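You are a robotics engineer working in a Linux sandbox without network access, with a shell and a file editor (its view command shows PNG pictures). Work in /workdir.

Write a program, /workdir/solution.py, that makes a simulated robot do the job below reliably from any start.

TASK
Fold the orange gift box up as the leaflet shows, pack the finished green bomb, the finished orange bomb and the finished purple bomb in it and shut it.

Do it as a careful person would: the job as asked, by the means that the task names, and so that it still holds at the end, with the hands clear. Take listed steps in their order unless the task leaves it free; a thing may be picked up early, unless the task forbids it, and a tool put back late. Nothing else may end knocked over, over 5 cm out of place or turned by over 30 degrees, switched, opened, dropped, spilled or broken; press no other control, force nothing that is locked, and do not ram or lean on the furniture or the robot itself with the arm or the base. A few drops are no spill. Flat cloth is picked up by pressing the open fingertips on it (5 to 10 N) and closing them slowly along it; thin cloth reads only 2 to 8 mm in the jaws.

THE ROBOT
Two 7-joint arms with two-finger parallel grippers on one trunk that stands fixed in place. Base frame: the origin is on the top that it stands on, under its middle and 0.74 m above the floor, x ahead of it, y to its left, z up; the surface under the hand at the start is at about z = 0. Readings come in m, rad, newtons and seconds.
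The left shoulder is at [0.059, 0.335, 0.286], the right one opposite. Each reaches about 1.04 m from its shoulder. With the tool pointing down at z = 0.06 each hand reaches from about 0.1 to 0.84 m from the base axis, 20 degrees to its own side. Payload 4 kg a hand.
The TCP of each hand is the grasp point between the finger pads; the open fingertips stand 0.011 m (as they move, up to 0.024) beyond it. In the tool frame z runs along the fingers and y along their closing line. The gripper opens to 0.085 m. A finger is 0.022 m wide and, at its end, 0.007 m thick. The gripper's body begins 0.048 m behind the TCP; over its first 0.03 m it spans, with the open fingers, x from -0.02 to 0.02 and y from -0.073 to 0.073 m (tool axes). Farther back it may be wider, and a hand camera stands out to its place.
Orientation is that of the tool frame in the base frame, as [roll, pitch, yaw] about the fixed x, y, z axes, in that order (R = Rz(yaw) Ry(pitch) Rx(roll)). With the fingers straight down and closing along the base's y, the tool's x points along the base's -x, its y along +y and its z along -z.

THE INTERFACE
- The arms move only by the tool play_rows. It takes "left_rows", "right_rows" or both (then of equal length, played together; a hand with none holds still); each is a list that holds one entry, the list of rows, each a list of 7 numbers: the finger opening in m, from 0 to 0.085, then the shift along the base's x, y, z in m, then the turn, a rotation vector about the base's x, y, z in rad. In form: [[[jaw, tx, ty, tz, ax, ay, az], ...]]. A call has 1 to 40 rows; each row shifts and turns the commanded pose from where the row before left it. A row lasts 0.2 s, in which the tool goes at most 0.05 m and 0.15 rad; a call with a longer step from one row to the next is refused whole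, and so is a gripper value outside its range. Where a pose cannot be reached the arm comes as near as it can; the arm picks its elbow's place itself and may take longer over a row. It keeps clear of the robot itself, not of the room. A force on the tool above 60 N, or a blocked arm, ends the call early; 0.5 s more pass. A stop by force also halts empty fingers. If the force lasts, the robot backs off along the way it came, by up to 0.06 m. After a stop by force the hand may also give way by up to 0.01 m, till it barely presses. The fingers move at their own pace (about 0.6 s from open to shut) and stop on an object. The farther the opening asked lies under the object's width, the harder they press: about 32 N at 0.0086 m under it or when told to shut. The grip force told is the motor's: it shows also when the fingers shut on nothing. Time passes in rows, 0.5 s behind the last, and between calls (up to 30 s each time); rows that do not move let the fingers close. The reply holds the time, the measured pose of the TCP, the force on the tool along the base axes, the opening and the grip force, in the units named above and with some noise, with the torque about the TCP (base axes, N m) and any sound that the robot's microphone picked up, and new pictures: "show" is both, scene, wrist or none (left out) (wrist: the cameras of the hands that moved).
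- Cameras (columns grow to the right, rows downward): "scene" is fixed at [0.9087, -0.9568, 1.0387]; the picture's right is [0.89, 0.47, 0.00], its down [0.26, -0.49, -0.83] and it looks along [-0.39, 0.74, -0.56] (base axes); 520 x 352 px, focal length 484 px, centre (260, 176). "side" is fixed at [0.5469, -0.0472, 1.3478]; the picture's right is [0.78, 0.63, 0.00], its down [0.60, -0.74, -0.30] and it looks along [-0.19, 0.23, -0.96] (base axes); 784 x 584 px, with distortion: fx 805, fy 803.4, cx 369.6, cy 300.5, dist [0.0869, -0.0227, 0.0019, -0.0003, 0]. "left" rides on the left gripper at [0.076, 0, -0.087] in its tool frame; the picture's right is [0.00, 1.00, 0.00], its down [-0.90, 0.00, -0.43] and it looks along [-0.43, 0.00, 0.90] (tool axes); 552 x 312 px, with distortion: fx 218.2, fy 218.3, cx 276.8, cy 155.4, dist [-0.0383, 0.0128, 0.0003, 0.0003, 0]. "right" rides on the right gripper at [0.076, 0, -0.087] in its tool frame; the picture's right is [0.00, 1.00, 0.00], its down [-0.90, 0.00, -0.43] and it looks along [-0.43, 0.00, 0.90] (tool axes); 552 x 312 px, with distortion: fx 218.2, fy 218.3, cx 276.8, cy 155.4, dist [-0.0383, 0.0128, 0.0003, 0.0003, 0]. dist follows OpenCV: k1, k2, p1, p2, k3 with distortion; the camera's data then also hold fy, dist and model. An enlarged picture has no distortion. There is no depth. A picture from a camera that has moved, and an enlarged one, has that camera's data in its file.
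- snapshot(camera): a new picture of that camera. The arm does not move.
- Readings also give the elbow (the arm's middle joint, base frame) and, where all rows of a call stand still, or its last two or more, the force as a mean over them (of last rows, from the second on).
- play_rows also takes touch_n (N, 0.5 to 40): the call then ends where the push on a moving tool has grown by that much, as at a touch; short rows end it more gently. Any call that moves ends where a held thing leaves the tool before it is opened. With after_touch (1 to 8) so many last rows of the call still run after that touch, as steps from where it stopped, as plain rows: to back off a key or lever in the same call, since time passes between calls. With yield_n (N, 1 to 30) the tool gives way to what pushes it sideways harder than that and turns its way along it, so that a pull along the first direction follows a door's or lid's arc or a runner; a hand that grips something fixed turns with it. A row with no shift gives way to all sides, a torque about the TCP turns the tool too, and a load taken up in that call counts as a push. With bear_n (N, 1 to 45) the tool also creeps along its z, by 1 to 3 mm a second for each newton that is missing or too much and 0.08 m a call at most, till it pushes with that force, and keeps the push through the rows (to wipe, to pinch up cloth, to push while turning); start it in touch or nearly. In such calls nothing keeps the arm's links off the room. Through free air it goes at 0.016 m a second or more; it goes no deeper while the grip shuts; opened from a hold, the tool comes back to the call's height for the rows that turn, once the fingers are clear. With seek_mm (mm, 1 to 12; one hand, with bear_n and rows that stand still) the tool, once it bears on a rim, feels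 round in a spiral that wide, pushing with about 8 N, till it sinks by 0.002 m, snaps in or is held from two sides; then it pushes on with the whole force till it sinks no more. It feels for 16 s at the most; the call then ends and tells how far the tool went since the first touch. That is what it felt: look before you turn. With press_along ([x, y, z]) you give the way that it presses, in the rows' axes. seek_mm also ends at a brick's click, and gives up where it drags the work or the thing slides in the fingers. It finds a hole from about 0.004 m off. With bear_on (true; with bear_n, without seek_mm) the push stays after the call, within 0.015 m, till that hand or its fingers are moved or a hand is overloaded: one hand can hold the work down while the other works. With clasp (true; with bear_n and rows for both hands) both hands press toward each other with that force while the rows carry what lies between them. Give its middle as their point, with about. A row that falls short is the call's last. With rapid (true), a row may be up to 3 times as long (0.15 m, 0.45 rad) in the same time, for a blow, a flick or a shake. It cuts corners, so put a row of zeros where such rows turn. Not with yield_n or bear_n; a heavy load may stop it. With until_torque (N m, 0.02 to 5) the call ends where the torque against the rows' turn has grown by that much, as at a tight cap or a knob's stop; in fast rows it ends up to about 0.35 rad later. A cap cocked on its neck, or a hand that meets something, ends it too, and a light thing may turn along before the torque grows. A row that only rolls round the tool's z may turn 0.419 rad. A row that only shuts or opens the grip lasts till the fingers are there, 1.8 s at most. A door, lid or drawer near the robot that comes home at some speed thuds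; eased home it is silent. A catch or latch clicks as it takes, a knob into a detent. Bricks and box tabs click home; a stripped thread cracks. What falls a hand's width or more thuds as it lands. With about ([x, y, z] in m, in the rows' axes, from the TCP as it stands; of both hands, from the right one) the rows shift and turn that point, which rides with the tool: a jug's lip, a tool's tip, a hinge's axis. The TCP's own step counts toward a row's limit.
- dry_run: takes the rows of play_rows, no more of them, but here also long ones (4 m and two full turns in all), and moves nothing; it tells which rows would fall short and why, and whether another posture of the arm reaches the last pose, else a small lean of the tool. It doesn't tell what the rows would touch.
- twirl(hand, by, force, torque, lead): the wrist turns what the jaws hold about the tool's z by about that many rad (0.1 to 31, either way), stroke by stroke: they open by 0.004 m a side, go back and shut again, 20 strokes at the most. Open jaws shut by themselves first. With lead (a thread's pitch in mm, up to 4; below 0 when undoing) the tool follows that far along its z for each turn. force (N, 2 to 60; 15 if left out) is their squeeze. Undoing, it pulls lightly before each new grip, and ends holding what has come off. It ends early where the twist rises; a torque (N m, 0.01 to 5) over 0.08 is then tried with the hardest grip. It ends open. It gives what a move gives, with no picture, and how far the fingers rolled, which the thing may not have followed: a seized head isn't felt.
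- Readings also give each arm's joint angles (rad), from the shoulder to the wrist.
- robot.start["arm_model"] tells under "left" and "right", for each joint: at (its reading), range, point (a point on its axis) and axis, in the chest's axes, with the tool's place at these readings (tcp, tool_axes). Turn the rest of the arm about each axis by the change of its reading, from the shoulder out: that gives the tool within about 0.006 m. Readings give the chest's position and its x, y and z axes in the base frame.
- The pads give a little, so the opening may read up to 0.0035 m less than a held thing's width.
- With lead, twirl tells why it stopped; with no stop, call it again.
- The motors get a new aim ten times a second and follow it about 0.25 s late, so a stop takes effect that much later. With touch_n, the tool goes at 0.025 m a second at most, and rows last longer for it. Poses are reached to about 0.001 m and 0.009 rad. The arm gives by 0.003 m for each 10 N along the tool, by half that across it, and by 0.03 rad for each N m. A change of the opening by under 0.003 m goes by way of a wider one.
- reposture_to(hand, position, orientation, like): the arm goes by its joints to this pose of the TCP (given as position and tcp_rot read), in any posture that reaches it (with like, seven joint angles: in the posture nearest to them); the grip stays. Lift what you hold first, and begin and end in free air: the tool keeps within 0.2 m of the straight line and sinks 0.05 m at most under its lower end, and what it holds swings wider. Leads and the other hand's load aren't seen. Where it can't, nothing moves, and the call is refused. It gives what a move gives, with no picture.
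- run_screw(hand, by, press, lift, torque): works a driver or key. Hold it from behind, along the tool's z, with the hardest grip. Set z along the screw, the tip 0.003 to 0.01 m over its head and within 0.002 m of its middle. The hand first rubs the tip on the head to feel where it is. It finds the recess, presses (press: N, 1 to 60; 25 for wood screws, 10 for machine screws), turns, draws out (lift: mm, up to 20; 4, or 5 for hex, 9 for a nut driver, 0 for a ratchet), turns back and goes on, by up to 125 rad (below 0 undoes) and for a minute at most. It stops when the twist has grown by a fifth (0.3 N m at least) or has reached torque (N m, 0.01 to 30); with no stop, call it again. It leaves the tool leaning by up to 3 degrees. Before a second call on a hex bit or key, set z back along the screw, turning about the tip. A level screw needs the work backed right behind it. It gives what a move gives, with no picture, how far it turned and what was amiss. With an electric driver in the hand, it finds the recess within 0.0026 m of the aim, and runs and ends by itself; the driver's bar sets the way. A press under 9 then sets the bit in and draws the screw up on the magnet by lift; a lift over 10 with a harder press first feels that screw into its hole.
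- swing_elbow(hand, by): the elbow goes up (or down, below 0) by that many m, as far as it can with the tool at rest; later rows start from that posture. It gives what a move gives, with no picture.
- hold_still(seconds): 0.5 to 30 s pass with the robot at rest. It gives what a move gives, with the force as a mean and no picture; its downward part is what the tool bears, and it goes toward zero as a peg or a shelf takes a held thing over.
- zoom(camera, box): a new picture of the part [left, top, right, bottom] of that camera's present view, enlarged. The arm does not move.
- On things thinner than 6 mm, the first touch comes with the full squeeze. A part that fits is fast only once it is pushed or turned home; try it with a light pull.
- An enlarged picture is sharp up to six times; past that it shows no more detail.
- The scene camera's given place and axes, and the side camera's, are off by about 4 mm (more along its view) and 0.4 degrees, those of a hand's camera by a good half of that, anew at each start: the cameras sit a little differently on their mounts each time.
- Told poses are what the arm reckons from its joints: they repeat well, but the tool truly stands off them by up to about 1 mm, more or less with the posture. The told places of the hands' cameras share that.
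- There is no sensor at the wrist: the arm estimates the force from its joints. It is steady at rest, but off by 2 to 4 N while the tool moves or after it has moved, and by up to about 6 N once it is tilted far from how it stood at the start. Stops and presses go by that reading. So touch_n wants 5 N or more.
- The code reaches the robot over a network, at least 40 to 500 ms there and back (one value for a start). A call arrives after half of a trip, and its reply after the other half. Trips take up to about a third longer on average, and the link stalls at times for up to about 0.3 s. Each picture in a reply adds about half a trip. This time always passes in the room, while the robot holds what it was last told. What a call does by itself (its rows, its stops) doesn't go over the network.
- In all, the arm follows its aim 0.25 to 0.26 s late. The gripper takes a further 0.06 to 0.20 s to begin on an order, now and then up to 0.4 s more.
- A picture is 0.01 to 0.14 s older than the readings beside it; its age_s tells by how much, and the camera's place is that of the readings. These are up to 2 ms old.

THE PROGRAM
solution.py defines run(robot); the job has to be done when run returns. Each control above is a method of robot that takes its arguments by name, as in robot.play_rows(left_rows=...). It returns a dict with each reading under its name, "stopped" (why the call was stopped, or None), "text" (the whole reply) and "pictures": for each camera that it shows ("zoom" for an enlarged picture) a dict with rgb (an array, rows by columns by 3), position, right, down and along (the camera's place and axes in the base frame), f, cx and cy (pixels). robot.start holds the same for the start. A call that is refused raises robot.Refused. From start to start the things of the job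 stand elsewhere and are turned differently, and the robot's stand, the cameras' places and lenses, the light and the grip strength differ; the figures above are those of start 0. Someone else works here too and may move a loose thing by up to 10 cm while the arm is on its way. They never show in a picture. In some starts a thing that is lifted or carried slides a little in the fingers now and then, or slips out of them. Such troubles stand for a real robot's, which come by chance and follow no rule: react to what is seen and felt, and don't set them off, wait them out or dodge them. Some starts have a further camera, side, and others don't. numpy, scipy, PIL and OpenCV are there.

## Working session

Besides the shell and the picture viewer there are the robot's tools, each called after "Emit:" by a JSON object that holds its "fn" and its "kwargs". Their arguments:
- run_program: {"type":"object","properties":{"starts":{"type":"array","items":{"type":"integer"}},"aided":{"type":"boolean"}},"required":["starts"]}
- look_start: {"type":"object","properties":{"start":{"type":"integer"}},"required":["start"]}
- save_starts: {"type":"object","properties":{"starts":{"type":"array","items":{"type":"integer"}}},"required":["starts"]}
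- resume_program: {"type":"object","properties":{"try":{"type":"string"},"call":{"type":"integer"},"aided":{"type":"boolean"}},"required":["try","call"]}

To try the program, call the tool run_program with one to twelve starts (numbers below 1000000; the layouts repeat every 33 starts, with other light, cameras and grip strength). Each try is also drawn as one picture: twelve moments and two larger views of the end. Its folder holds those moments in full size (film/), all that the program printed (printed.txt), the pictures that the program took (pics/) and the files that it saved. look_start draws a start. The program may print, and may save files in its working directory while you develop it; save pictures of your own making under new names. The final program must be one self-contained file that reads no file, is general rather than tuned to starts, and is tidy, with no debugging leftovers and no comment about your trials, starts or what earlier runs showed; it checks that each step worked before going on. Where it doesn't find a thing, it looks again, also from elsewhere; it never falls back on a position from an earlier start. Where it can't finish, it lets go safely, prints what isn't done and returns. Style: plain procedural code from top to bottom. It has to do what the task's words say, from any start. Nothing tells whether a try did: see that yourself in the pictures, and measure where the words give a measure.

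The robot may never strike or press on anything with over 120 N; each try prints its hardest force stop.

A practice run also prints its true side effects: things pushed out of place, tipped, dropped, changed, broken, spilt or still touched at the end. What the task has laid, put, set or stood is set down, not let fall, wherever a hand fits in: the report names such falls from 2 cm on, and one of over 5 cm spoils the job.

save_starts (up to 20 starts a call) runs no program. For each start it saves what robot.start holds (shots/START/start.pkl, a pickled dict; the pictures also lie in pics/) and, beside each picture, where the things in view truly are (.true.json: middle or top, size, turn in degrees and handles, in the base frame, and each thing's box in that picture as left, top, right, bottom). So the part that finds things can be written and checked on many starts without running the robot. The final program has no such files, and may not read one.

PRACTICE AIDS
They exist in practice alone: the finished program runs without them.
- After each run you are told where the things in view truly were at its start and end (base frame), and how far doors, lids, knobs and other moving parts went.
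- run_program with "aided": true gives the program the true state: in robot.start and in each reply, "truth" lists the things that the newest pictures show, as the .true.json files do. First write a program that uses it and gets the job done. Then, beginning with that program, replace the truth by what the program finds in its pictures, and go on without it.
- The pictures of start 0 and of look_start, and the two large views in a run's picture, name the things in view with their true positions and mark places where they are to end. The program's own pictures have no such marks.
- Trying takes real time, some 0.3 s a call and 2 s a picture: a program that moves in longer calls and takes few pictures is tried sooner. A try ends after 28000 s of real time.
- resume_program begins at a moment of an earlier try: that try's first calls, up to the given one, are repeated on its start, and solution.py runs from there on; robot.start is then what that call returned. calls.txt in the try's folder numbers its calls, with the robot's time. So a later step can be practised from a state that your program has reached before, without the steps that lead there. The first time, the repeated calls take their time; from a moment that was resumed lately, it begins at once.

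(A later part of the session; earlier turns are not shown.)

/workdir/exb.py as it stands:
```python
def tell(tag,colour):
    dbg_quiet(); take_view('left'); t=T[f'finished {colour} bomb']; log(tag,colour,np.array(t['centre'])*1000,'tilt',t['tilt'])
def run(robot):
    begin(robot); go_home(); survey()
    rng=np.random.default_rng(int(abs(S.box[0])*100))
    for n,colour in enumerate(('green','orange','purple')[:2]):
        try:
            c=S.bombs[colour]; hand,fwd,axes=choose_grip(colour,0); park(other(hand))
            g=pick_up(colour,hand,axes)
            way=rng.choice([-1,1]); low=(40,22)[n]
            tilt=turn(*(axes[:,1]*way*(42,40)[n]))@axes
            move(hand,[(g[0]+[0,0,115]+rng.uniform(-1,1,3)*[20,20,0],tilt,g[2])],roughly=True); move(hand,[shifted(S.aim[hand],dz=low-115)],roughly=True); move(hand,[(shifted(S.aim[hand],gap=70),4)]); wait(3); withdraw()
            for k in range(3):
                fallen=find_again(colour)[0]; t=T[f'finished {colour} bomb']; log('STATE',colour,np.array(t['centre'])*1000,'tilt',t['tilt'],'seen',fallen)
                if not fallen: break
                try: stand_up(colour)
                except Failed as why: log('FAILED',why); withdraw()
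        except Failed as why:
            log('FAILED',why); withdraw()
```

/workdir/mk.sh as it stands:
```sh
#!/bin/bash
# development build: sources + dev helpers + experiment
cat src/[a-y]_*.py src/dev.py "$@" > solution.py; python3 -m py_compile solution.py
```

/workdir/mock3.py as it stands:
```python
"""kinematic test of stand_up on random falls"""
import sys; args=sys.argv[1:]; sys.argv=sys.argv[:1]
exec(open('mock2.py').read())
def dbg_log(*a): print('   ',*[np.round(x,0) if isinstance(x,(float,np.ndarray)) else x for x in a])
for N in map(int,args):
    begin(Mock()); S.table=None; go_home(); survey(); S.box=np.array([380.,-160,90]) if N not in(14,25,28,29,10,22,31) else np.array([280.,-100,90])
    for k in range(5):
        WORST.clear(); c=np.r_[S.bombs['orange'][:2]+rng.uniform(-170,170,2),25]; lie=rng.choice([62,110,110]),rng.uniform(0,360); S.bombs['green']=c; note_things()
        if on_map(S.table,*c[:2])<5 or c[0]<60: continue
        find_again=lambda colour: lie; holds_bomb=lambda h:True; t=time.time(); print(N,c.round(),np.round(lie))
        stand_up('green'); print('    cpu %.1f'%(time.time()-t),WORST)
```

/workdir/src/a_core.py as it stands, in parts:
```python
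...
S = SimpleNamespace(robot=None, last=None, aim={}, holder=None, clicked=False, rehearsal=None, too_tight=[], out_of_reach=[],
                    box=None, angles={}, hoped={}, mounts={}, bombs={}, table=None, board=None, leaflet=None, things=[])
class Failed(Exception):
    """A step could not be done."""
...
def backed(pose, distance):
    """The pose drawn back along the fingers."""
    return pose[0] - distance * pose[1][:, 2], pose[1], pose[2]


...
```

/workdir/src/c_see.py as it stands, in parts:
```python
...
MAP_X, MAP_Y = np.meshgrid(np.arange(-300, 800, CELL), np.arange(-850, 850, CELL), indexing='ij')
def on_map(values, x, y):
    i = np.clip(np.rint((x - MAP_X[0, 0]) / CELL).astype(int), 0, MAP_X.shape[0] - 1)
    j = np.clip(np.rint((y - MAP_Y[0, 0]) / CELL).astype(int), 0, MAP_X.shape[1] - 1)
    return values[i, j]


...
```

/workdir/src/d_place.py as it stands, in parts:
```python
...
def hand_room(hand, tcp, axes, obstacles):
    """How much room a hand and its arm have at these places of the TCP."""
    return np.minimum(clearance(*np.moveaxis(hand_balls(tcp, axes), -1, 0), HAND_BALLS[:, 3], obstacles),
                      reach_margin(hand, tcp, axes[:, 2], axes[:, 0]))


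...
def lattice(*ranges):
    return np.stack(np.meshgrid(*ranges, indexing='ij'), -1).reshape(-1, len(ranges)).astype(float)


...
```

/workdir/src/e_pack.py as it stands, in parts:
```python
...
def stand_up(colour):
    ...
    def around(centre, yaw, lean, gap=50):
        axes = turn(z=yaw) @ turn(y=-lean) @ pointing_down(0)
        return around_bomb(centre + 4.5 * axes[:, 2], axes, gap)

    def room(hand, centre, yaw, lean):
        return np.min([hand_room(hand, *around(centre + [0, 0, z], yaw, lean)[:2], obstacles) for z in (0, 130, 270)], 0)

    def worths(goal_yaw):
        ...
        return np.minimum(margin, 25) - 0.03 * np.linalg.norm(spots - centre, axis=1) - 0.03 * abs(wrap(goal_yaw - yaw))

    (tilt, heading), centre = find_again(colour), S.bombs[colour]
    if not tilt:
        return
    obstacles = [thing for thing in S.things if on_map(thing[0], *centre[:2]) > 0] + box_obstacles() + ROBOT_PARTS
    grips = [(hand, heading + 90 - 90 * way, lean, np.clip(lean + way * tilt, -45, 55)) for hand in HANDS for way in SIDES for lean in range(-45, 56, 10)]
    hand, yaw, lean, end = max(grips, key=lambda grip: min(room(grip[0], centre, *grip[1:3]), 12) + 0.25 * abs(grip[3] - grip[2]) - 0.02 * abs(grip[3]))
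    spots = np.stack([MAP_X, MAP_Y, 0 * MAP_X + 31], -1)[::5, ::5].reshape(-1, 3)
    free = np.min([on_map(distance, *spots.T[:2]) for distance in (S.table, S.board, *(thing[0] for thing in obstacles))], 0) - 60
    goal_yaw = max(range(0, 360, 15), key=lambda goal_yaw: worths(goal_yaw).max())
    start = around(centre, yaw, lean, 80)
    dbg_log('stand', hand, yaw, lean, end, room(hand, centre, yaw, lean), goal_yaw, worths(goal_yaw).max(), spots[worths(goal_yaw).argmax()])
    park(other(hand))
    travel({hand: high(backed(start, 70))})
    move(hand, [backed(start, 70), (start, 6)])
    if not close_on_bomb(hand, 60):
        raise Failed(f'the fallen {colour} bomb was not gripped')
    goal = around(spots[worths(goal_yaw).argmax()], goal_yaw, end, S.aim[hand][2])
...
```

```bash
cd /workdir && python3 - <<'E'
s=open('src/e_pack.py').read()
def sub(a,b):
    global s
    assert s.count(a)>=1,a; s=s.replace(a,b)
sub("""        return np.min([hand_room(hand, *around(centre + [0, 0, z], yaw, lean)[:2], obstacles) for z in (0, 130, 270)], 0)
""","""        return np.min([hand_room(hand, *backed(around(centre + [0, 0, z], yaw, lean), back)[:2], obstacles) for z in (0, 250) for back in (0, 45)], 0)
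""")
sub(", 70)",", 45)")
sub("""    spots = np.stack([MAP_X, MAP_Y, 0 * MAP_X + 31], -1)[::5, ::5].reshape(-1, 3)
    free = np.min([on_map(distance, *spots.T[:2]) for distance in (S.table, S.board, *(thing[0] for thing in obstacles))], 0) - 60
""","""    if room(hand, centre, yaw, lean) < -40:
        raise Failed(f'no hand gets at the fallen {colour} bomb')
    spots = lattice(range(120, 600, 20), range(-600, 601, 20), [31])
    free = np.min([on_map(distance, *spots.T[:2]) for distance in (S.table, S.board, *(thing[0] for thing in obstacles))], 0) - 42
""")
open('src/e_pack.py','w').write(s)
E
grep -n ", 45)" src/e_pack.py; sed -i "s/stand_up('green');/exec(\"try: stand_up('green')\\\\nexcept Failed as w: print(w)\");/" mock3.py; ./mk.sh watch.py; python3 mock3.py 1 2 10 14 | cut -c1-330; (python3 mock2.py 25 10 > m2a.txt & python3 mock2.py 22 31 18 > m2b.txt; wait; cat m2a.txt m2b.txt)
```

```text
110:        return np.min([hand_room(hand, *backed(around(centre + [0, 0, z], yaw, lean), back)[:2], obstacles) for z in (0, 250) for back in (0, 45)], 0)
130:    travel({hand: high(backed(start, 45))})
131:    move(hand, [backed(start, 45), (start, 6)])
139:        move(hand, [shifted(goal, dz=20), (goal, 4), (opened, 6), (backed(opened, 45), 4), high(backed(opened, 45))])
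1 [289. 153.  25.] [62.  6.]
    stand left 6.0 -35 27 33.0 0 21.0 [320.  40.  31.]
    cpu 0.7 {}
1 [349. 371.  25.] [ 62. 218.]
    stand left 218.0 5 55 40.0 240 18.0 [400. 180.  31.]
    cpu 0.7 {}
1 [320. 246.  25.] [110. 294.]
    stand right 474.0 55 -45 7.0 165 18.0 [400.  80.  31.]
    cpu 0.8 {}
1 [ 73. 353.  25.] [110.  12.]
no hand gets at the fallen green bomb
    cpu 0.1 {}
1 [320. 121.  25.] [ 62. 195.]
    stand left 195.0 -35 27 20.0 195 23.0 [320.  40.  31.]
    cpu 0.8 {}
2 [196. 151.  25.] [110.  10.]
    stand right 10.0 5 55 19.0 135 6.0 [360.  80.  31.]
    cpu 0.8 {}
2 [136. 235.  25.] [110. 222.]
    stand left 402.0 -45 -45 5.0 15 18.0 [220.  40.  31.]
    cpu 0.8 {('reach', 'stand_up<<module>'): (-2, 'l', array([138., 237.,  80.]))}
2 [224. 346.  25.] [110. 353.]
    stand left 353.0 -45 55 20.0 210 7.0 [280.  40.  31.]
    cpu 0.7 {}
2 [327. 228.  25.] [110. 140.]
    stand left 140.0 -5 55 -16.0 210 13.0 [280.  40.  31.]
    cpu 0.7 {('reach', 'stand_up<<module>'): (-16, 'l', array([327., 228.,  29.])), ('reach', 'close_on_bomb<stand_up'): (-16, 'l', array([327., 228.,  29.]))}
2 [140. 252.  25.] [110. 189.]
    stand left 369.0 -35 -45 17.0 15 18.0 [220.  40.  31.]
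    cpu 0.7 {}
10 [137. 207.  25.] [110. 336.]
    stand right 336.0 -5 55 -5.0 105 5.0 [320. 200.  31.]
    cpu 0.8 {('reach', 'stand_up<<module>'): (-1, 'r', array([138., 207., 300.])), ('reach', 'close_on_bomb<stand_up'): (-1, 'r', array([138., 207.,  29.])), ('reach', 'travel<stand_up'): (-1, 'r', array([138., 207., 300.]))}
10 [154. 236.  25.] [110. 116.]
    stand right 116.0 5 55 -15.0 120 9.0 [320. 200.  31.]
    cpu 0.7 {('reach', 'travel<stand_up'): (-11, 'r', array([154., 236., 300.])), ('hit', 'travel<stand_up'): (-9, 'r', array([154., 236., 300.])), ('reach', 'stand_up<<module>'): (-11, 'r', array([154., 236., 300.])), ('hit', 'stand_up<<module>'): (-9, 'r', array([154., 236., 300.])), ('reach', 'close_on_bomb<stand_up'): (-11, 
10 [234. 157.  25.] [110. 320.]
    stand right 500.0 55 -45 -6.0 300 7.0 [320. 160.  31.]
    cpu 0.7 {}
10 [109. 254.  25.] [110.  30.]
    stand left 30.0 -45 55 -12.0 225 -3.0 [320. 100.  31.]
    cpu 0.8 {('hit', 'stand_up<<module>'): (-12, 'l', array([112., 255.,  28.])), ('reach', 'stand_up<<module>'): (-6, 'l', array([112., 255.,  80.])), ('reach', 'close_on_bomb<stand_up'): (-3, 'l', array([112., 255.,  28.])), ('hit', 'close_on_bomb<stand_up'): (-12, 'l', array([112., 255.,  28.])), ('hit', 'travel<stand_up'): (
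10 [315. 310.  25.] [ 62. 316.]
    stand right 496.0 55 -7 43.0 135 11.0 [320. 200.  31.]
    cpu 0.8 {}
14 [301.  75.  25.] [62. 54.]
    stand left 54.0 -35 27 35.0 180 20.0 [300. 100.  31.]
    cpu 0.8 {}
14 [434. 232.  25.] [110.  19.]
    stand left 19.0 -25 55 21.0 255 10.0 [400. 340.  31.]
    cpu 0.7 {}
14 [419.  28.  25.] [62. 33.]
    stand left 33.0 -15 47 15.0 105 13.0 [400. 340.  31.]
    cpu 0.8 {}
14 [478.  63.  25.] [110.  72.]
    stand left 72.0 15 55 21.0 75 10.0 [580. 160.  31.]
    cpu 0.7 {}
14 [601.  85.  25.] [110.  38.]
    stand left 38.0 -5 55 13.0 285 9.0 [580. 160.  31.]
    cpu 0.8 {}
==== layout 25 The box is folded, packed and shut.
  room -42, 7 at [ 247.5 -203 52 ] pppppppp creas-fron
  room -0, 6 at [ 247.5 -209 52 ]  creas-back
  room -0, 7 at [ 245 -208 52]  (back wall (175, 38, 30) -1 [1, -1]) stand-wall
  room 6, 24 at [ 207.5 -143 76.5] p stand-wall
  room -83, 24 at [ 240 -109 105] c turni-ears
  room -195, 24 at [215 232 82] c turni-ears
  room -43, 24 at [230 200 92] c creas-side rolli-side
  room -58, 24 at [247.5 360 68 ] cc creas-side rolli-side turni-wing
  room -18, 25 at [237.5 212 105 ] cc turni-wing creas-the
  room -65, 24 at [277.5 -66 -57.5] cc (grip green left 0 62) packi-gree (grip orange left 0 -98) packi-oran (grip purple left 0 -148) packi-purp bendi-lid shutt-the
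  cpu 69 clock 1248 
  ! hit fold_back_wall<held (0, 'r', array([ 97., -21.,  54.])) 
  ! reach travel<carry (-34, 'r', array([284., 313., 300.]))
==== layout 10 The box is folded, packed and shut.
  room -83, 7 at [ 332.5 -191 89.5] pppppppp creas-fron
  room 2, 8 at [ 332.5 -180 92 ]  creas-back
  room 2, 6 at [ 332.5 -209 85 ]  (back wall (175, 25, 0) 1 [1, 1]) stand-wall stand-wall turni-ears
  room -51, 25 at [ 297.5 -271 75 ] c turni-ears creas-side rolli-side
  room -33, 25 at [ 310 -246 92] c creas-side rolli-side turni-wing
  room -16, 25 at [ 317.5 -262 88 ] c turni-wing creas-the
  room -39, 25 at [ 290 -260 69.5] c (grip green right 20 -40) packi-gree (grip orange right 10 -40) packi-oran (grip purple right 10 -20) packi-purp bendi-lid shutt-the
  cpu 35 clock 1052 
  ! reach travel<views_from_above (-11, 'l', array([ 355., -255.,  300.]))
==== layout 22 The box is folded, packed and shut.
  room -54, 7 at [ 330 -186 90.5] pp creas-fron
  room 0, 7 at [ 335 -192 89]  creas-back
  room 0, 7 at [ 335 -192 89]  (back wall (175, 38, 30) 1 [1, 1]) stand-wall stand-wall turni-ears
  room -79, 26 at [ 310 -351 89] c turni-ears creas-side rolli-side
  room -64, 24 at [ 305 -257 93.5] c creas-side rolli-side turni-wing
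  room -22, 25 at [ 305 -282 88] c turni-wing
  room 2, 25 at [ 315 -217 90.5] c creas-the
  room -82, 25 at [ 285 -225 68] c (grip green right 20 -62) packi-gree (grip orange right 10 -52) packi-oran (grip purple right 10 -22) packi-purp bendi-lid shutt-the
  cpu 36 clock 976
==== layout 31 The box is folded, packed and shut.
  room -40, 10 at [ 295 -206 63.5] pppp creas-fron
  room -3, 10 at [ 295 -206 63.5]  creas-back
  room -3, 7 at [ 295 -211 62]  (back wall (175, 38, 30) 1 [1, 1]) stand-wall stand-wall turni-ears
  room -46, 47 at [ 295 -205 89] c turni-ears creas-side rolli-side
  room -12, 25 at [ 310 -235 93.5] c creas-side rolli-side turni-wing
  room -30, 24 at [ 310 -254 86.5] c turni-wing
  room 7, 27 at [ 310 -206 89.5] c creas-the
  room -68, 19 at [ 285 -217 68] c (grip green right 20 -12) packi-gree (grip orange right 20 -22) packi-oran (grip purple right 10 -22) packi-purp bendi-lid shutt-the
  cpu 39 clock 993 
  ! hit stand_back_wall<held (-3, 'l', array([126.,  -5.,  40.]))
==== layout 18 The box is folded, packed and shut.
  room -40, 24 at [412.5 349 95 ] pppppppppp creas-fron creas-back (back wall (175, 25, 0) -1 [-1, 1]) stand-wall
  room -4, 25 at [407.5 375 94 ] p stand-wall
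  room -136, 27 at [275 372 88] c turni-ears
  room -65, 25 at [225 288 89.5] cc turni-ears
  room 10, 22 at [227.5 338 92 ] c creas-side rolli-side
  room -30, 24 at [295 280 82.5] cc creas-side rolli-side turni-wing
  room -32, 24 at [295 294 92] c turni-wing
  room -9, 24 at [300 200 93.5] c creas-the
  room -50, 24 at [322.5 192 109 ] c (grip green left 10 29) packi-gree (grip orange left 20 49) packi-oran (grip purple left 20 79) packi-purp bendi-lid shutt-the
  cpu 76 clock 1255 
  ! reach travel<carry (-30, 'r', array([280., 310., 300.])) 
  ! reach carry<carry_into (0, 'r', array([280., 310., 223.])) 
  ! reach travel<views_from_above (-30, 'r', array([280., 310., 300.]))
```

```bash
cd /workdir && ./mk.sh watch.py exb.py
```

```text
(no output)
```

Emit:
{"fn": "run_program", "kwargs": {"starts": [100,101,103,109,114,122], "aided": true}}

```text
start 100: the program ran to its end; ended at 209 s after 111 calls; force stops 0; side effects: none; picture: runs/063_start100/film.png
truly, at the start (base frame, m): orange gift box middle [0.263, -0.156, 0.001], turned 58.0 degrees; finished green bomb middle [0.276, 0.148, 0.038], turned 32.0 degrees; orange gift box inside top [0.259, -0.154, 0.003], turned 58.0 degrees; finished orange bomb middle [0.242, 0.231, 0.038], turned 10.0 degrees; finished purple bomb middle [0.208, 0.314, 0.038], turned 27.0 degrees; orange gift box right outer wall middle [0.337, -0.035, 0.001], turned to -0.0 degrees (shut 90.0, open 0.0); orange gift box right front ear middle [0.401, -0.092, 0.001], turned to -0.0 degrees (shut 90.0, open 0.0); orange gift box right wall top middle [0.356, -0.004, 0.001], turned to -0.0 degrees (shut 90.0, open 0.0); orange gift box right inner wall middle [0.375, 0.027, 0.001], turned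 to -0.0 degrees (shut 90.0, open 0.0); orange gift box right back ear middle [0.258, -0.004, 0.001], turned to 0.0 degrees (shut 90.0, open 0.0); orange gift box front wall middle [0.335, -0.201, 0.001], turned to 0.0 degrees (shut 90.0, open 0.0); gift board middle [0.242, 0.231, 0.006], turned 22.0 degrees; orange gift box back wall middle [0.19, -0.111, 0.001], turned to -0.0 degrees (shut 90.0, open 0.0); orange gift box right lid wing middle [0.183, 0.037, 0.001], turned to 0.0 degrees (shut 90.0, open 0.0); orange gift box lid middle [0.118, -0.067, 0.001], turned to -0.0 degrees (shut 90.0, open 0.0); orange gift box left front ear middle [0.268, -0.308, 0.001], turned to -0.0 degrees (shut 90.0, open 0.0)
truly, at the end (base frame, m): orange gift box middle [0.263, -0.156, 0.001], turned 58.0 degrees; finished green bomb middle [0.37, 0.064, 0.029], turned 87.0 degrees; orange gift box inside top [0.259, -0.154, 0.003], turned 58.0 degrees; finished orange bomb middle [0.273, 0.223, 0.038], turned 12.0 degrees; finished purple bomb middle [0.208, 0.314, 0.038], turned 27.0 degrees; orange gift box right inner wall middle [0.375, 0.027, 0.001], turned to -0.1 degrees (shut 90.0, open 0.0); orange gift box right wall top middle [0.356, -0.004, 0.001], turned to -0.0 degrees (shut 90.0, open 0.0); orange gift box right outer wall middle [0.337, -0.035, 0.001], turned to 0.0 degrees (shut 90.0, open 0.0); orange gift box right back ear middle [0.258, -0.004, 0.001], turned to 0.0 degrees (shut 90.0, open 0.0); gift board middle [0.242, 0.231, 0.006], turned 22.0 degrees; orange gift box right lid wing middle [0.183, 0.037, 0.001], turned to 0.0 degrees (shut 90.0, open 0.0); orange gift box right front ear middle [0.401, -0.092, 0.001], turned to -0.0 degrees (shut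 90.0, open 0.0)
truly, parts that move: orange gift box right outer wall turns from 90 (shut) to 0 (open) degrees: -0 at the start, -0 to -0 on the way, 0 at the end; orange gift box right front ear turns from 90 (shut) to 0 (open) degrees: -0 at the start, -0 to -0 on the way, -0 at the end; orange gift box right wall top turns from 90 (shut) to 0 (open) degrees: -0 at the start, -0 to -0 on the way, -0 at the end; orange gift box right inner wall turns from 90 (shut) to 0 (open) degrees: -0 at the start, -0.1 to -0 on the way, -0.1 at the end; orange gift box right back ear turns from 90 (shut) to 0 (open) degrees: 0 at the start, 0 to 0 on the way, 0 at the end; orange gift box front wall turns from 90 (shut) to 0 (open) degrees: 0 at the start, 0 to 0 on the way, -0 at the end; orange gift box back wall turns from 90 (shut) to 0 (open) degrees: -0 at the start, -0 to -0 on the way, 0 at the end; orange gift box right lid wing turns from 90 (shut) to 0 (open) degrees: 0 at the start, 0 to 0 on the way, 0 at the end

start 101: the program ran to its end; ended at 225 s after 116 calls; force stops 0; side effects: gift orange on the floor; picture: runs/063_start101/film.png
truly, at the start (base frame, m): orange gift box middle [0.229, -0.287, 0.001], turned 95.0 degrees; finished green bomb middle [0.176, 0.159, 0.038], turned -68.0 degrees; orange gift box inside top [0.225, -0.287, 0.003], turned 95.0 degrees; finished orange bomb middle [0.264, 0.177, 0.038], turned -90.0 degrees; finished purple bomb middle [0.352, 0.196, 0.038], turned -73.0 degrees; gift board middle [0.264, 0.177, 0.006], turned -78.0 degrees; orange gift box left front ear middle [0.323, -0.406, 0.001], turned to -0.0 degrees (shut 90.0, open 0.0); orange gift box right inner wall middle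 [0.212, -0.073, 0.001], turned to -0.0 degrees (shut 90.0, open 0.0); orange gift box front wall middle [0.314, -0.28, 0.001], turned to 0.0 degrees (shut 90.0, open 0.0); orange gift box right front ear middle [0.302, -0.154, 0.001], turned to -0.0 degrees (shut 90.0, open 0.0); orange gift box right wall top middle [0.214, -0.109, 0.001], turned to -0.0 degrees (shut 90.0, open 0.0); orange gift box left outer wall middle [0.24, -0.428, 0.001], turned to -0.0 degrees (shut 90.0, open 0.0); orange gift box left wall top middle [0.243, -0.465, 0.001], turned to -0.0 degrees (shut 90.0, open 0.0); orange gift box right outer wall middle [0.217, -0.146, 0.001], turned to -0.0 degrees (shut 90.0, open 0.0); orange gift box left inner wall middle [0.246, -0.501, 0.001], turned to -0.0 degrees (shut 90.0, open 0.0)
truly, at the end (base frame, m): orange gift box middle [0.229, -0.287, 0.001], turned 95.0 degrees; finished green bomb middle [0.238, 0.01, 0.026], turned -130.0 degrees; orange gift box inside top [0.225, -0.287, 0.003], turned 95.0 degrees; finished orange bomb middle [0.159, -0.151, -0.717], turned -159.0 degrees; finished purple bomb middle [0.352, 0.196, 0.038], turned -73.0 degrees; gift board middle [0.264, 0.177, 0.006], turned -78.0 degrees; orange gift box right inner wall middle [0.212, -0.073, 0.001], turned to -0.0 degrees (shut 90.0, open 0.0)
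truly, parts that move: orange gift box left front ear turns from 90 (shut) to 0 (open) degrees: -0 at the start, -0 to -0 on the way, -0 at the end; orange gift box right inner wall turns from 90 (shut) to 0 (open) degrees: -0 at the start, -0 to -0 on the way, -0 at the end; orange gift box front wall turns from 90 (shut) to 0 (open) degrees: 0 at the start, 0 to 0 on the way, 0 at the end; orange gift box right front ear turns from 90 (shut) to 0 (open) degrees: -0 at the start, -0 to -0 on the way, -0 at the end; orange gift box right wall top turns from 90 (shut) to 0 (open) degrees: -0 at the start, -0 to -0 on the way, -0 at the end; orange gift box left outer wall turns from 90 (shut) to 0 (open) degrees: -0 at the start, -0 to -0 on the way, -0 at the end; orange gift box left wall top turns from 90 (shut) to 0 (open) degrees: -0 at the start, -0 to -0 on the way, -0 at the end; orange gift box right outer wall turns from 90 (shut) to 0 (open) degrees: -0 at the start, -0 to -0 on the way, -0 at the end

start 103: the program ran to its end; ended at 281 s after 137 calls; force stops 0; side effects: none; picture: runs/063_start103/film.png
truly, at the start (base frame, m): orange gift box middle [0.291, -0.233, 0.001], turned 76.0 degrees; finished green bomb middle [0.239, 0.179, 0.038], turned -45.0 degrees; orange gift box inside top [0.287, -0.232, 0.003], turned 76.0 degrees; finished orange bomb middle [0.313, 0.231, 0.038], turned -67.0 degrees; finished purple bomb middle [0.386, 0.282, 0.038], turned -50.0 degrees; orange gift box front wall middle [0.373, -0.254, 0.001], turned to 0.0 degrees (shut 90.0, open 0.0); orange gift box right front ear middle [0.403, -0.13, 0.001], turned to -0.0 degrees (shut 90.0, open 0.0); orange gift box left front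 ear middle [0.341, -0.376, 0.001], turned to -0.0 degrees (shut 90.0, open 0.0); orange gift box right outer wall middle [0.325, -0.096, 0.001], turned to -0.0 degrees (shut 90.0, open 0.0); gift board middle [0.313, 0.231, 0.006], turned -55.0 degrees; orange gift box right wall top middle [0.334, -0.06, 0.001], turned to -0.0 degrees (shut 90.0, open 0.0); orange gift box right inner wall middle [0.343, -0.025, 0.001], turned to -0.0 degrees (shut 90.0, open 0.0); orange gift box left outer wall middle [0.256, -0.37, 0.001], turned to -0.0 degrees (shut 90.0, open 0.0); orange gift box back wall middle [0.208, -0.212, 0.001], turned to -0.0 degrees (shut 90.0, open 0.0); orange gift box right back ear middle [0.24, -0.09, 0.001], turned to 0.0 degrees (shut 90.0, open 0.0); orange gift box left wall top middle [0.247, -0.406, 0.001], turned to -0.0 degrees (shut 90.0, open 0.0)
truly, at the end (base frame, m): orange gift box middle [0.291, -0.233, 0.001], turned 76.0 degrees; finished green bomb middle [0.362, 0.103, 0.026], turned 129.0 degrees; orange gift box inside top [0.287, -0.232, 0.003], turned 76.0 degrees; finished orange bomb middle [0.296, 0.217, 0.04], turned -84.0 degrees; finished purple bomb middle [0.386, 0.282, 0.038], turned -50.0 degrees; orange gift box right inner wall middle [0.343, -0.025, 0.001], turned to -0.0 degrees (shut 90.0, open 0.0); orange gift box right wall top middle [0.334, -0.06, 0.001], turned to -0.0 degrees (shut 90.0, open 0.0); gift board middle [0.313, 0.231, 0.006], turned -55.0 degrees; orange gift box right outer wall middle [0.325, -0.096, 0.001], turned to -0.0 degrees (shut 90.0, open 0.0); orange gift box right back ear middle [0.24, -0.09, 0.001], turned to 0.0 degrees (shut 90.0, open 0.0); orange gift box right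 front ear middle [0.403, -0.13, 0.001], turned to -0.0 degrees (shut 90.0, open 0.0)
truly, parts that move: orange gift box front wall turns from 90 (shut) to 0 (open) degrees: 0 at the start, 0 to 0 on the way, 0 at the end; orange gift box right front ear turns from 90 (shut) to 0 (open) degrees: -0 at the start, -0 to -0 on the way, -0 at the end; orange gift box left front ear turns from 90 (shut) to 0 (open) degrees: -0 at the start, -0 to -0 on the way, -0 at the end; orange gift box right outer wall turns from 90 (shut) to 0 (open) degrees: -0 at the start, -0 to -0 on the way, -0 at the end; orange gift box right wall top turns from 90 (shut) to 0 (open) degrees: -0 at the start, -0 to -0 on the way, -0 at the end; orange gift box right inner wall turns from 90 (shut) to 0 (open) degrees: -0 at the start, -0 to -0 on the way, -0 at the end; orange gift box left outer wall turns from 90 (shut) to 0 (open) degrees: -0 at the start, -0 to -0 on the way, -0 at the end; orange gift box back wall turns from 90 (shut) to 0 (open) degrees: -0 at the start, -0 to -0 on the way, -0 at the end

start 109: the program ran to its end; ended at 186 s after 113 calls; force stops 0; side effects: none; picture: runs/063_start109/film.png
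truly, at the start (base frame, m): orange gift box middle [0.182, -0.135, 0.001], turned 119.0 degrees; finished green bomb middle [0.196, 0.302, 0.038], turned -166.0 degrees; orange gift box inside top [0.178, -0.137, 0.003], turned 119.0 degrees; finished orange bomb middle [0.202, 0.212, 0.038], turned 172.0 degrees; finished purple bomb middle [0.207, 0.122, 0.038], turned -171.0 degrees; orange gift box left front ear middle [0.317, -0.204, 0.001], turned to -0.0 degrees (shut 90.0, open 0.0); orange gift box front wall middle [0.256, -0.093, 0.001], turned to 0.0 degrees (shut 90.0, open 0.0); gift board middle [0.202, 0.212, 0.006], turned -176.0 degrees; orange gift box left outer wall middle [0.251, -0.258, 0.001], turned to -0.0 degrees (shut 90.0, open 0.0); orange gift box left wall top middle [0.269, -0.29, 0.001], turned to -0.0 degrees (shut 90.0, open 0.0); orange gift box left inner wall middle [0.287, -0.322, 0.001], turned to -0.0 degrees (shut 90.0, open 0.0); orange gift box right front ear middle [0.193, 0.017, 0.001], turned to -0.0 degrees (shut 90.0, open 0.0)
truly, at the end (base frame, m): orange gift box middle [0.182, -0.135, 0.001], turned 119.0 degrees; finished green bomb middle [0.324, -0.012, 0.026], turned -179.0 degrees; orange gift box inside top [0.178, -0.137, 0.003], turned 119.0 degrees; finished orange bomb middle [0.202, 0.184, 0.038], turned 169.0 degrees; finished purple bomb middle [0.207, 0.122, 0.038], turned -171.0 degrees; orange gift box right front ear middle [0.193, 0.017, 0.001], turned to -0.0 degrees (shut 90.0, open 0.0); orange gift box front wall middle [0.256, -0.093, 0.001], turned to 0.0 degrees (shut 90.0, open 0.0); gift board middle [0.202, 0.212, 0.006], turned -176.0 degrees; orange gift box right outer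 wall middle [0.113, -0.011, 0.001], turned to -0.0 degrees (shut 90.0, open 0.0); orange gift box right wall top middle [0.095, 0.021, 0.001], turned to -0.0 degrees (shut 90.0, open 0.0); orange gift box right inner wall middle [0.077, 0.053, 0.001], turned to -0.0 degrees (shut 90.0, open 0.0)
truly, parts that move: orange gift box left front ear turns from 90 (shut) to 0 (open) degrees: -0 at the start, -0 to -0 on the way, -0 at the end; orange gift box front wall turns from 90 (shut) to 0 (open) degrees: 0 at the start, 0 to 0 on the way, 0 at the end; orange gift box left outer wall turns from 90 (shut) to 0 (open) degrees: -0 at the start, -0 to -0 on the way, -0 at the end; orange gift box left wall top turns from 90 (shut) to 0 (open) degrees: -0 at the start, -0 to -0 on the way, -0 at the end; orange gift box left inner wall turns from 90 (shut) to 0 (open) degrees: -0 at the start, -0 to -0 on the way, -0 at the end; orange gift box right front ear turns from 90 (shut) to 0 (open) degrees: -0 at the start, -0 to -0 on the way, -0 at the end; orange gift box left back ear turns from 90 (shut) to 0 (open) degrees: 0 at the start, 0 to 0 on the way, 0 at the end; orange gift box left lid wing turns from 90 (shut) to 0 (open) degrees: 0 at the start, 0 to 0 on the way, 0 at the end

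start 114: the program ran to its end; ended at 268 s after 136 calls; force stops 0; side effects: none; picture: runs/063_start114/film.png
truly, at the start (base frame, m): orange gift box middle [0.275, -0.306, 0.001], turned 68.0 degrees; finished green bomb middle [0.204, 0.135, 0.038], turned 81.0 degrees; orange gift box inside top [0.271, -0.304, 0.003], turned 68.0 degrees; finished orange bomb middle [0.119, 0.164, 0.038], turned 59.0 degrees; finished purple bomb middle [0.034, 0.193, 0.038], turned 76.0 degrees; orange gift box front wall middle [0.354, -0.338, 0.001], turned to 0.0 degrees (shut 90.0, open 0.0); orange gift box left front ear middle [0.304, -0.455, 0.001], turned to -0.0 degrees (shut 90.0, open 0.0); orange gift box right front ear middle [0.401, -0.22, 0.001], turned to -0.0 degrees (shut 90.0, open 0.0); orange gift box right inner wall middle [0.356, -0.107, 0.001], turned to -0.0 degrees (shut 90.0, open 0.0); orange gift box left outer wall middle [0.221, -0.437, 0.001], turned to -0.0 degrees (shut 90.0, open 0.0); orange gift box right wall top middle [0.343, -0.14, 0.001], turned to -0.0 degrees (shut 90.0, open 0.0); orange gift box left wall top middle [0.207, -0.471, 0.001], turned to -0.0 degrees (shut 90.0, open 0.0); orange gift box right outer wall middle [0.329, -0.175, 0.001], turned to -0.0 degrees (shut 90.0, open 0.0); orange gift box left inner wall middle [0.193, -0.504, 0.001], turned to -0.0 degrees (shut 90.0, open 0.0); orange gift box back wall middle [0.196, -0.273, 0.001], turned to -0.0 degrees (shut 90.0, open 0.0); orange gift box left back ear middle [0.149, -0.391, 0.001], turned to 0.0 degrees (shut 90.0, open 0.0)
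truly, at the end (base frame, m): orange gift box middle [0.275, -0.306, 0.001], turned 68.0 degrees; finished green bomb middle [0.321, 0.101, 0.026], turned 74.0 degrees; orange gift box inside top [0.271, -0.304, 0.003], turned 68.0 degrees; finished orange bomb middle [0.088, 0.19, 0.035], turned 86.0 degrees; finished purple bomb middle [0.03, 0.194, 0.038], turned 74.0 degrees; orange gift box front wall middle [0.354, -0.338, 0.001], turned to 0.0 degrees (shut 90.0, open 0.0); orange gift box right front ear middle [0.401, -0.22, 0.001], turned to -0.0 degrees (shut 90.0, open 0.0); orange gift box left front ear middle [0.304, -0.455, 0.001], turned to -0.0 degrees (shut 90.0, open 0.0); orange gift box right outer wall middle [0.329, -0.175, 0.001], turned to -0.0 degrees (shut 90.0, open 0.0); orange gift box left outer wall middle [0.221, -0.437, 0.001], turned to -0.0 degrees (shut 90.0, open 0.0); orange gift box back wall middle [0.196, -0.273, 0.001], turned to -0.0 degrees (shut 90.0, open 0.0); orange gift box right wall top middle [0.343, -0.14, 0.001], turned to -0.0 degrees (shut 90.0, open 0.0); orange gift box right back ear middle [0.245, -0.156, 0.001], turned to 0.0 degrees (shut 90.0, open 0.0); orange gift box left wall top middle [0.207, -0.471, 0.001], turned to -0.0 degrees (shut 90.0, open 0.0); orange gift box right inner wall middle [0.356, -0.107, 0.001], turned to -0.0 degrees (shut 90.0, open 0.0); orange gift box left back ear middle [0.149, -0.391, 0.001], turned to 0.0 degrees (shut 90.0, open 0.0)
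truly, parts that move: orange gift box front wall turns from 90 (shut) to 0 (open) degrees: 0 at the start, 0 to 0 on the way, 0 at the end; orange gift box left front ear turns from 90 (shut) to 0 (open) degrees: -0 at the start, -0 to -0 on the way, -0 at the end; orange gift box right front ear turns from 90 (shut) to 0 (open) degrees: -0 at the start, -0 to -0 on the way, -0 at the end; orange gift box right inner wall turns from 90 (shut) to 0 (open) degrees: -0 at the start, -0 to -0 on the way, -0 at the end; orange gift box left outer wall turns from 90 (shut) to 0 (open) degrees: -0 at the start, -0 to -0 on the way, -0 at the end; orange gift box right wall top turns from 90 (shut) to 0 (open) degrees: -0 at the start, -0 to -0 on the way, -0 at the end; orange gift box left wall top turns from 90 (shut) to 0 (open) degrees: -0 at the start, -0 to -0 on the way, -0 at the end; orange gift box right outer wall turns from 90 (shut) to 0 (open) degrees: -0 at the start, -0 to -0 on the way, -0 at the end

start 122: the program ran to its end; ended at 150 s after 84 calls; force stops 0; side effects: gift green was dropped, not set down; finished green bomb was let fall 11 cm into its place; picture: runs/063_start122/film.png
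truly, at the start (base frame, m): orange gift box middle [0.29, 0.143, 0.001], turned 70.0 degrees; finished green bomb middle [0.096, 0.574, 0.038], turned -93.0 degrees; orange gift box inside top [0.286, 0.145, 0.003], turned 70.0 degrees; finished orange bomb middle [0.184, 0.553, 0.038], turned -115.0 degrees; finished purple bomb middle [0.271, 0.532, 0.038], turned -98.0 degrees; orange gift box left front ear middle [0.326, -0.004, 0.001], turned to -0.0 degrees (shut 90.0, open 0.0); orange gift box front wall middle [0.37, 0.114, 0.001], turned to 0.0 degrees (shut 90.0, open 0.0); orange gift box left outer wall middle [0.242, 0.01, 0.001], turned to -0.0 degrees (shut 90.0, open 0.0); orange gift box left wall top middle [0.23, -0.025, 0.001], turned to -0.0 degrees (shut 90.0, open 0.0); orange gift box left inner wall middle [0.218, -0.059, 0.001], turned to -0.0 degrees (shut 90.0, open 0.0); orange gift box left back ear middle [0.168, 0.052, 0.001], turned to 0.0 degrees (shut 90.0, open 0.0); orange gift box right front ear middle [0.412, 0.234, 0.001], turned to -0.0 degrees (shut 90.0, open 0.0); orange gift box back wall middle [0.209, 0.172, 0.001], turned to -0.0 degrees (shut 90.0, open 0.0); gift board middle [0.184, 0.553, 0.006], turned -103.0 degrees; orange gift box right outer wall middle [0.338, 0.276, 0.001], turned to -0.0 degrees (shut 90.0, open 0.0); orange gift box left lid wing middle [0.089, 0.085, 0.001], turned to 0.0 degrees (shut 90.0, open 0.0)
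truly, at the end (base frame, m): orange gift box middle [0.29, 0.143, 0.001], turned 70.0 degrees; finished green bomb middle [0.113, 0.583, 0.038], turned -87.0 degrees; orange gift box inside top [0.286, 0.145, 0.003], turned 70.0 degrees; finished orange bomb middle [0.207, 0.556, 0.038], turned -124.0 degrees; finished purple bomb middle [0.271, 0.532, 0.038], turned -98.0 degrees; orange gift box front wall middle [0.37, 0.114, 0.001], turned to 0.0 degrees (shut 90.0, open 0.0); orange gift box back wall middle [0.209, 0.172, 0.001], turned to -0.0 degrees (shut 90.0, open 0.0); orange gift box right inner wall middle [0.362, 0.345, 0.001], turned to -0.0 degrees (shut 90.0, open 0.0); orange gift box right wall top middle [0.35, 0.311, 0.001], turned to -0.0 degrees (shut 90.0, open 0.0); orange gift box left outer wall middle [0.242, 0.01, 0.001], turned to -0.0 degrees (shut 90.0, open 0.0); orange gift box left front ear middle [0.326, -0.004, 0.001], turned to -0.0 degrees (shut 90.0, open 0.0); orange gift box right back ear middle [0.254, 0.291, 0.001], turned to 0.0 degrees (shut 90.0, open 0.0); orange gift box right outer wall middle [0.338, 0.276, 0.001], turned to -0.0 degrees (shut 90.0, open 0.0); orange gift box right front ear middle [0.412, 0.234, 0.001], turned to -0.0 degrees (shut 90.0, open 0.0); orange gift box left back ear middle [0.168, 0.052, 0.001], turned to 0.0 degrees (shut 90.0, open 0.0); gift board middle [0.184, 0.553, 0.006], turned -103.0 degrees
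truly, parts that move: orange gift box left front ear turns from 90 (shut) to 0 (open) degrees: -0 at the start, -0 to -0 on the way, -0 at the end; orange gift box front wall turns from 90 (shut) to 0 (open) degrees: 0 at the start, 0 to 0 on the way, 0 at the end; orange gift box left outer wall turns from 90 (shut) to 0 (open) degrees: -0 at the start, -0 to -0 on the way, -0 at the end; orange gift box left wall top turns from 90 (shut) to 0 (open) degrees: -0 at the start, -0 to -0 on the way, -0 at the end; orange gift box left inner wall turns from 90 (shut) to 0 (open) degrees: -0 at the start, -0 to -0 on the way, -0 at the end; orange gift box left back ear turns from 90 (shut) to 0 (open) degrees: 0 at the start, 0 to 0 on the way, 0 at the end; orange gift box right front ear turns from 90 (shut) to 0 (open) degrees: -0 at the start, -0 to -0 on the way, -0 at the end; orange gift box back wall turns from 90 (shut) to 0 (open) degrees: -0 at the start, -0 to -0 on the way, -0 at the end
```

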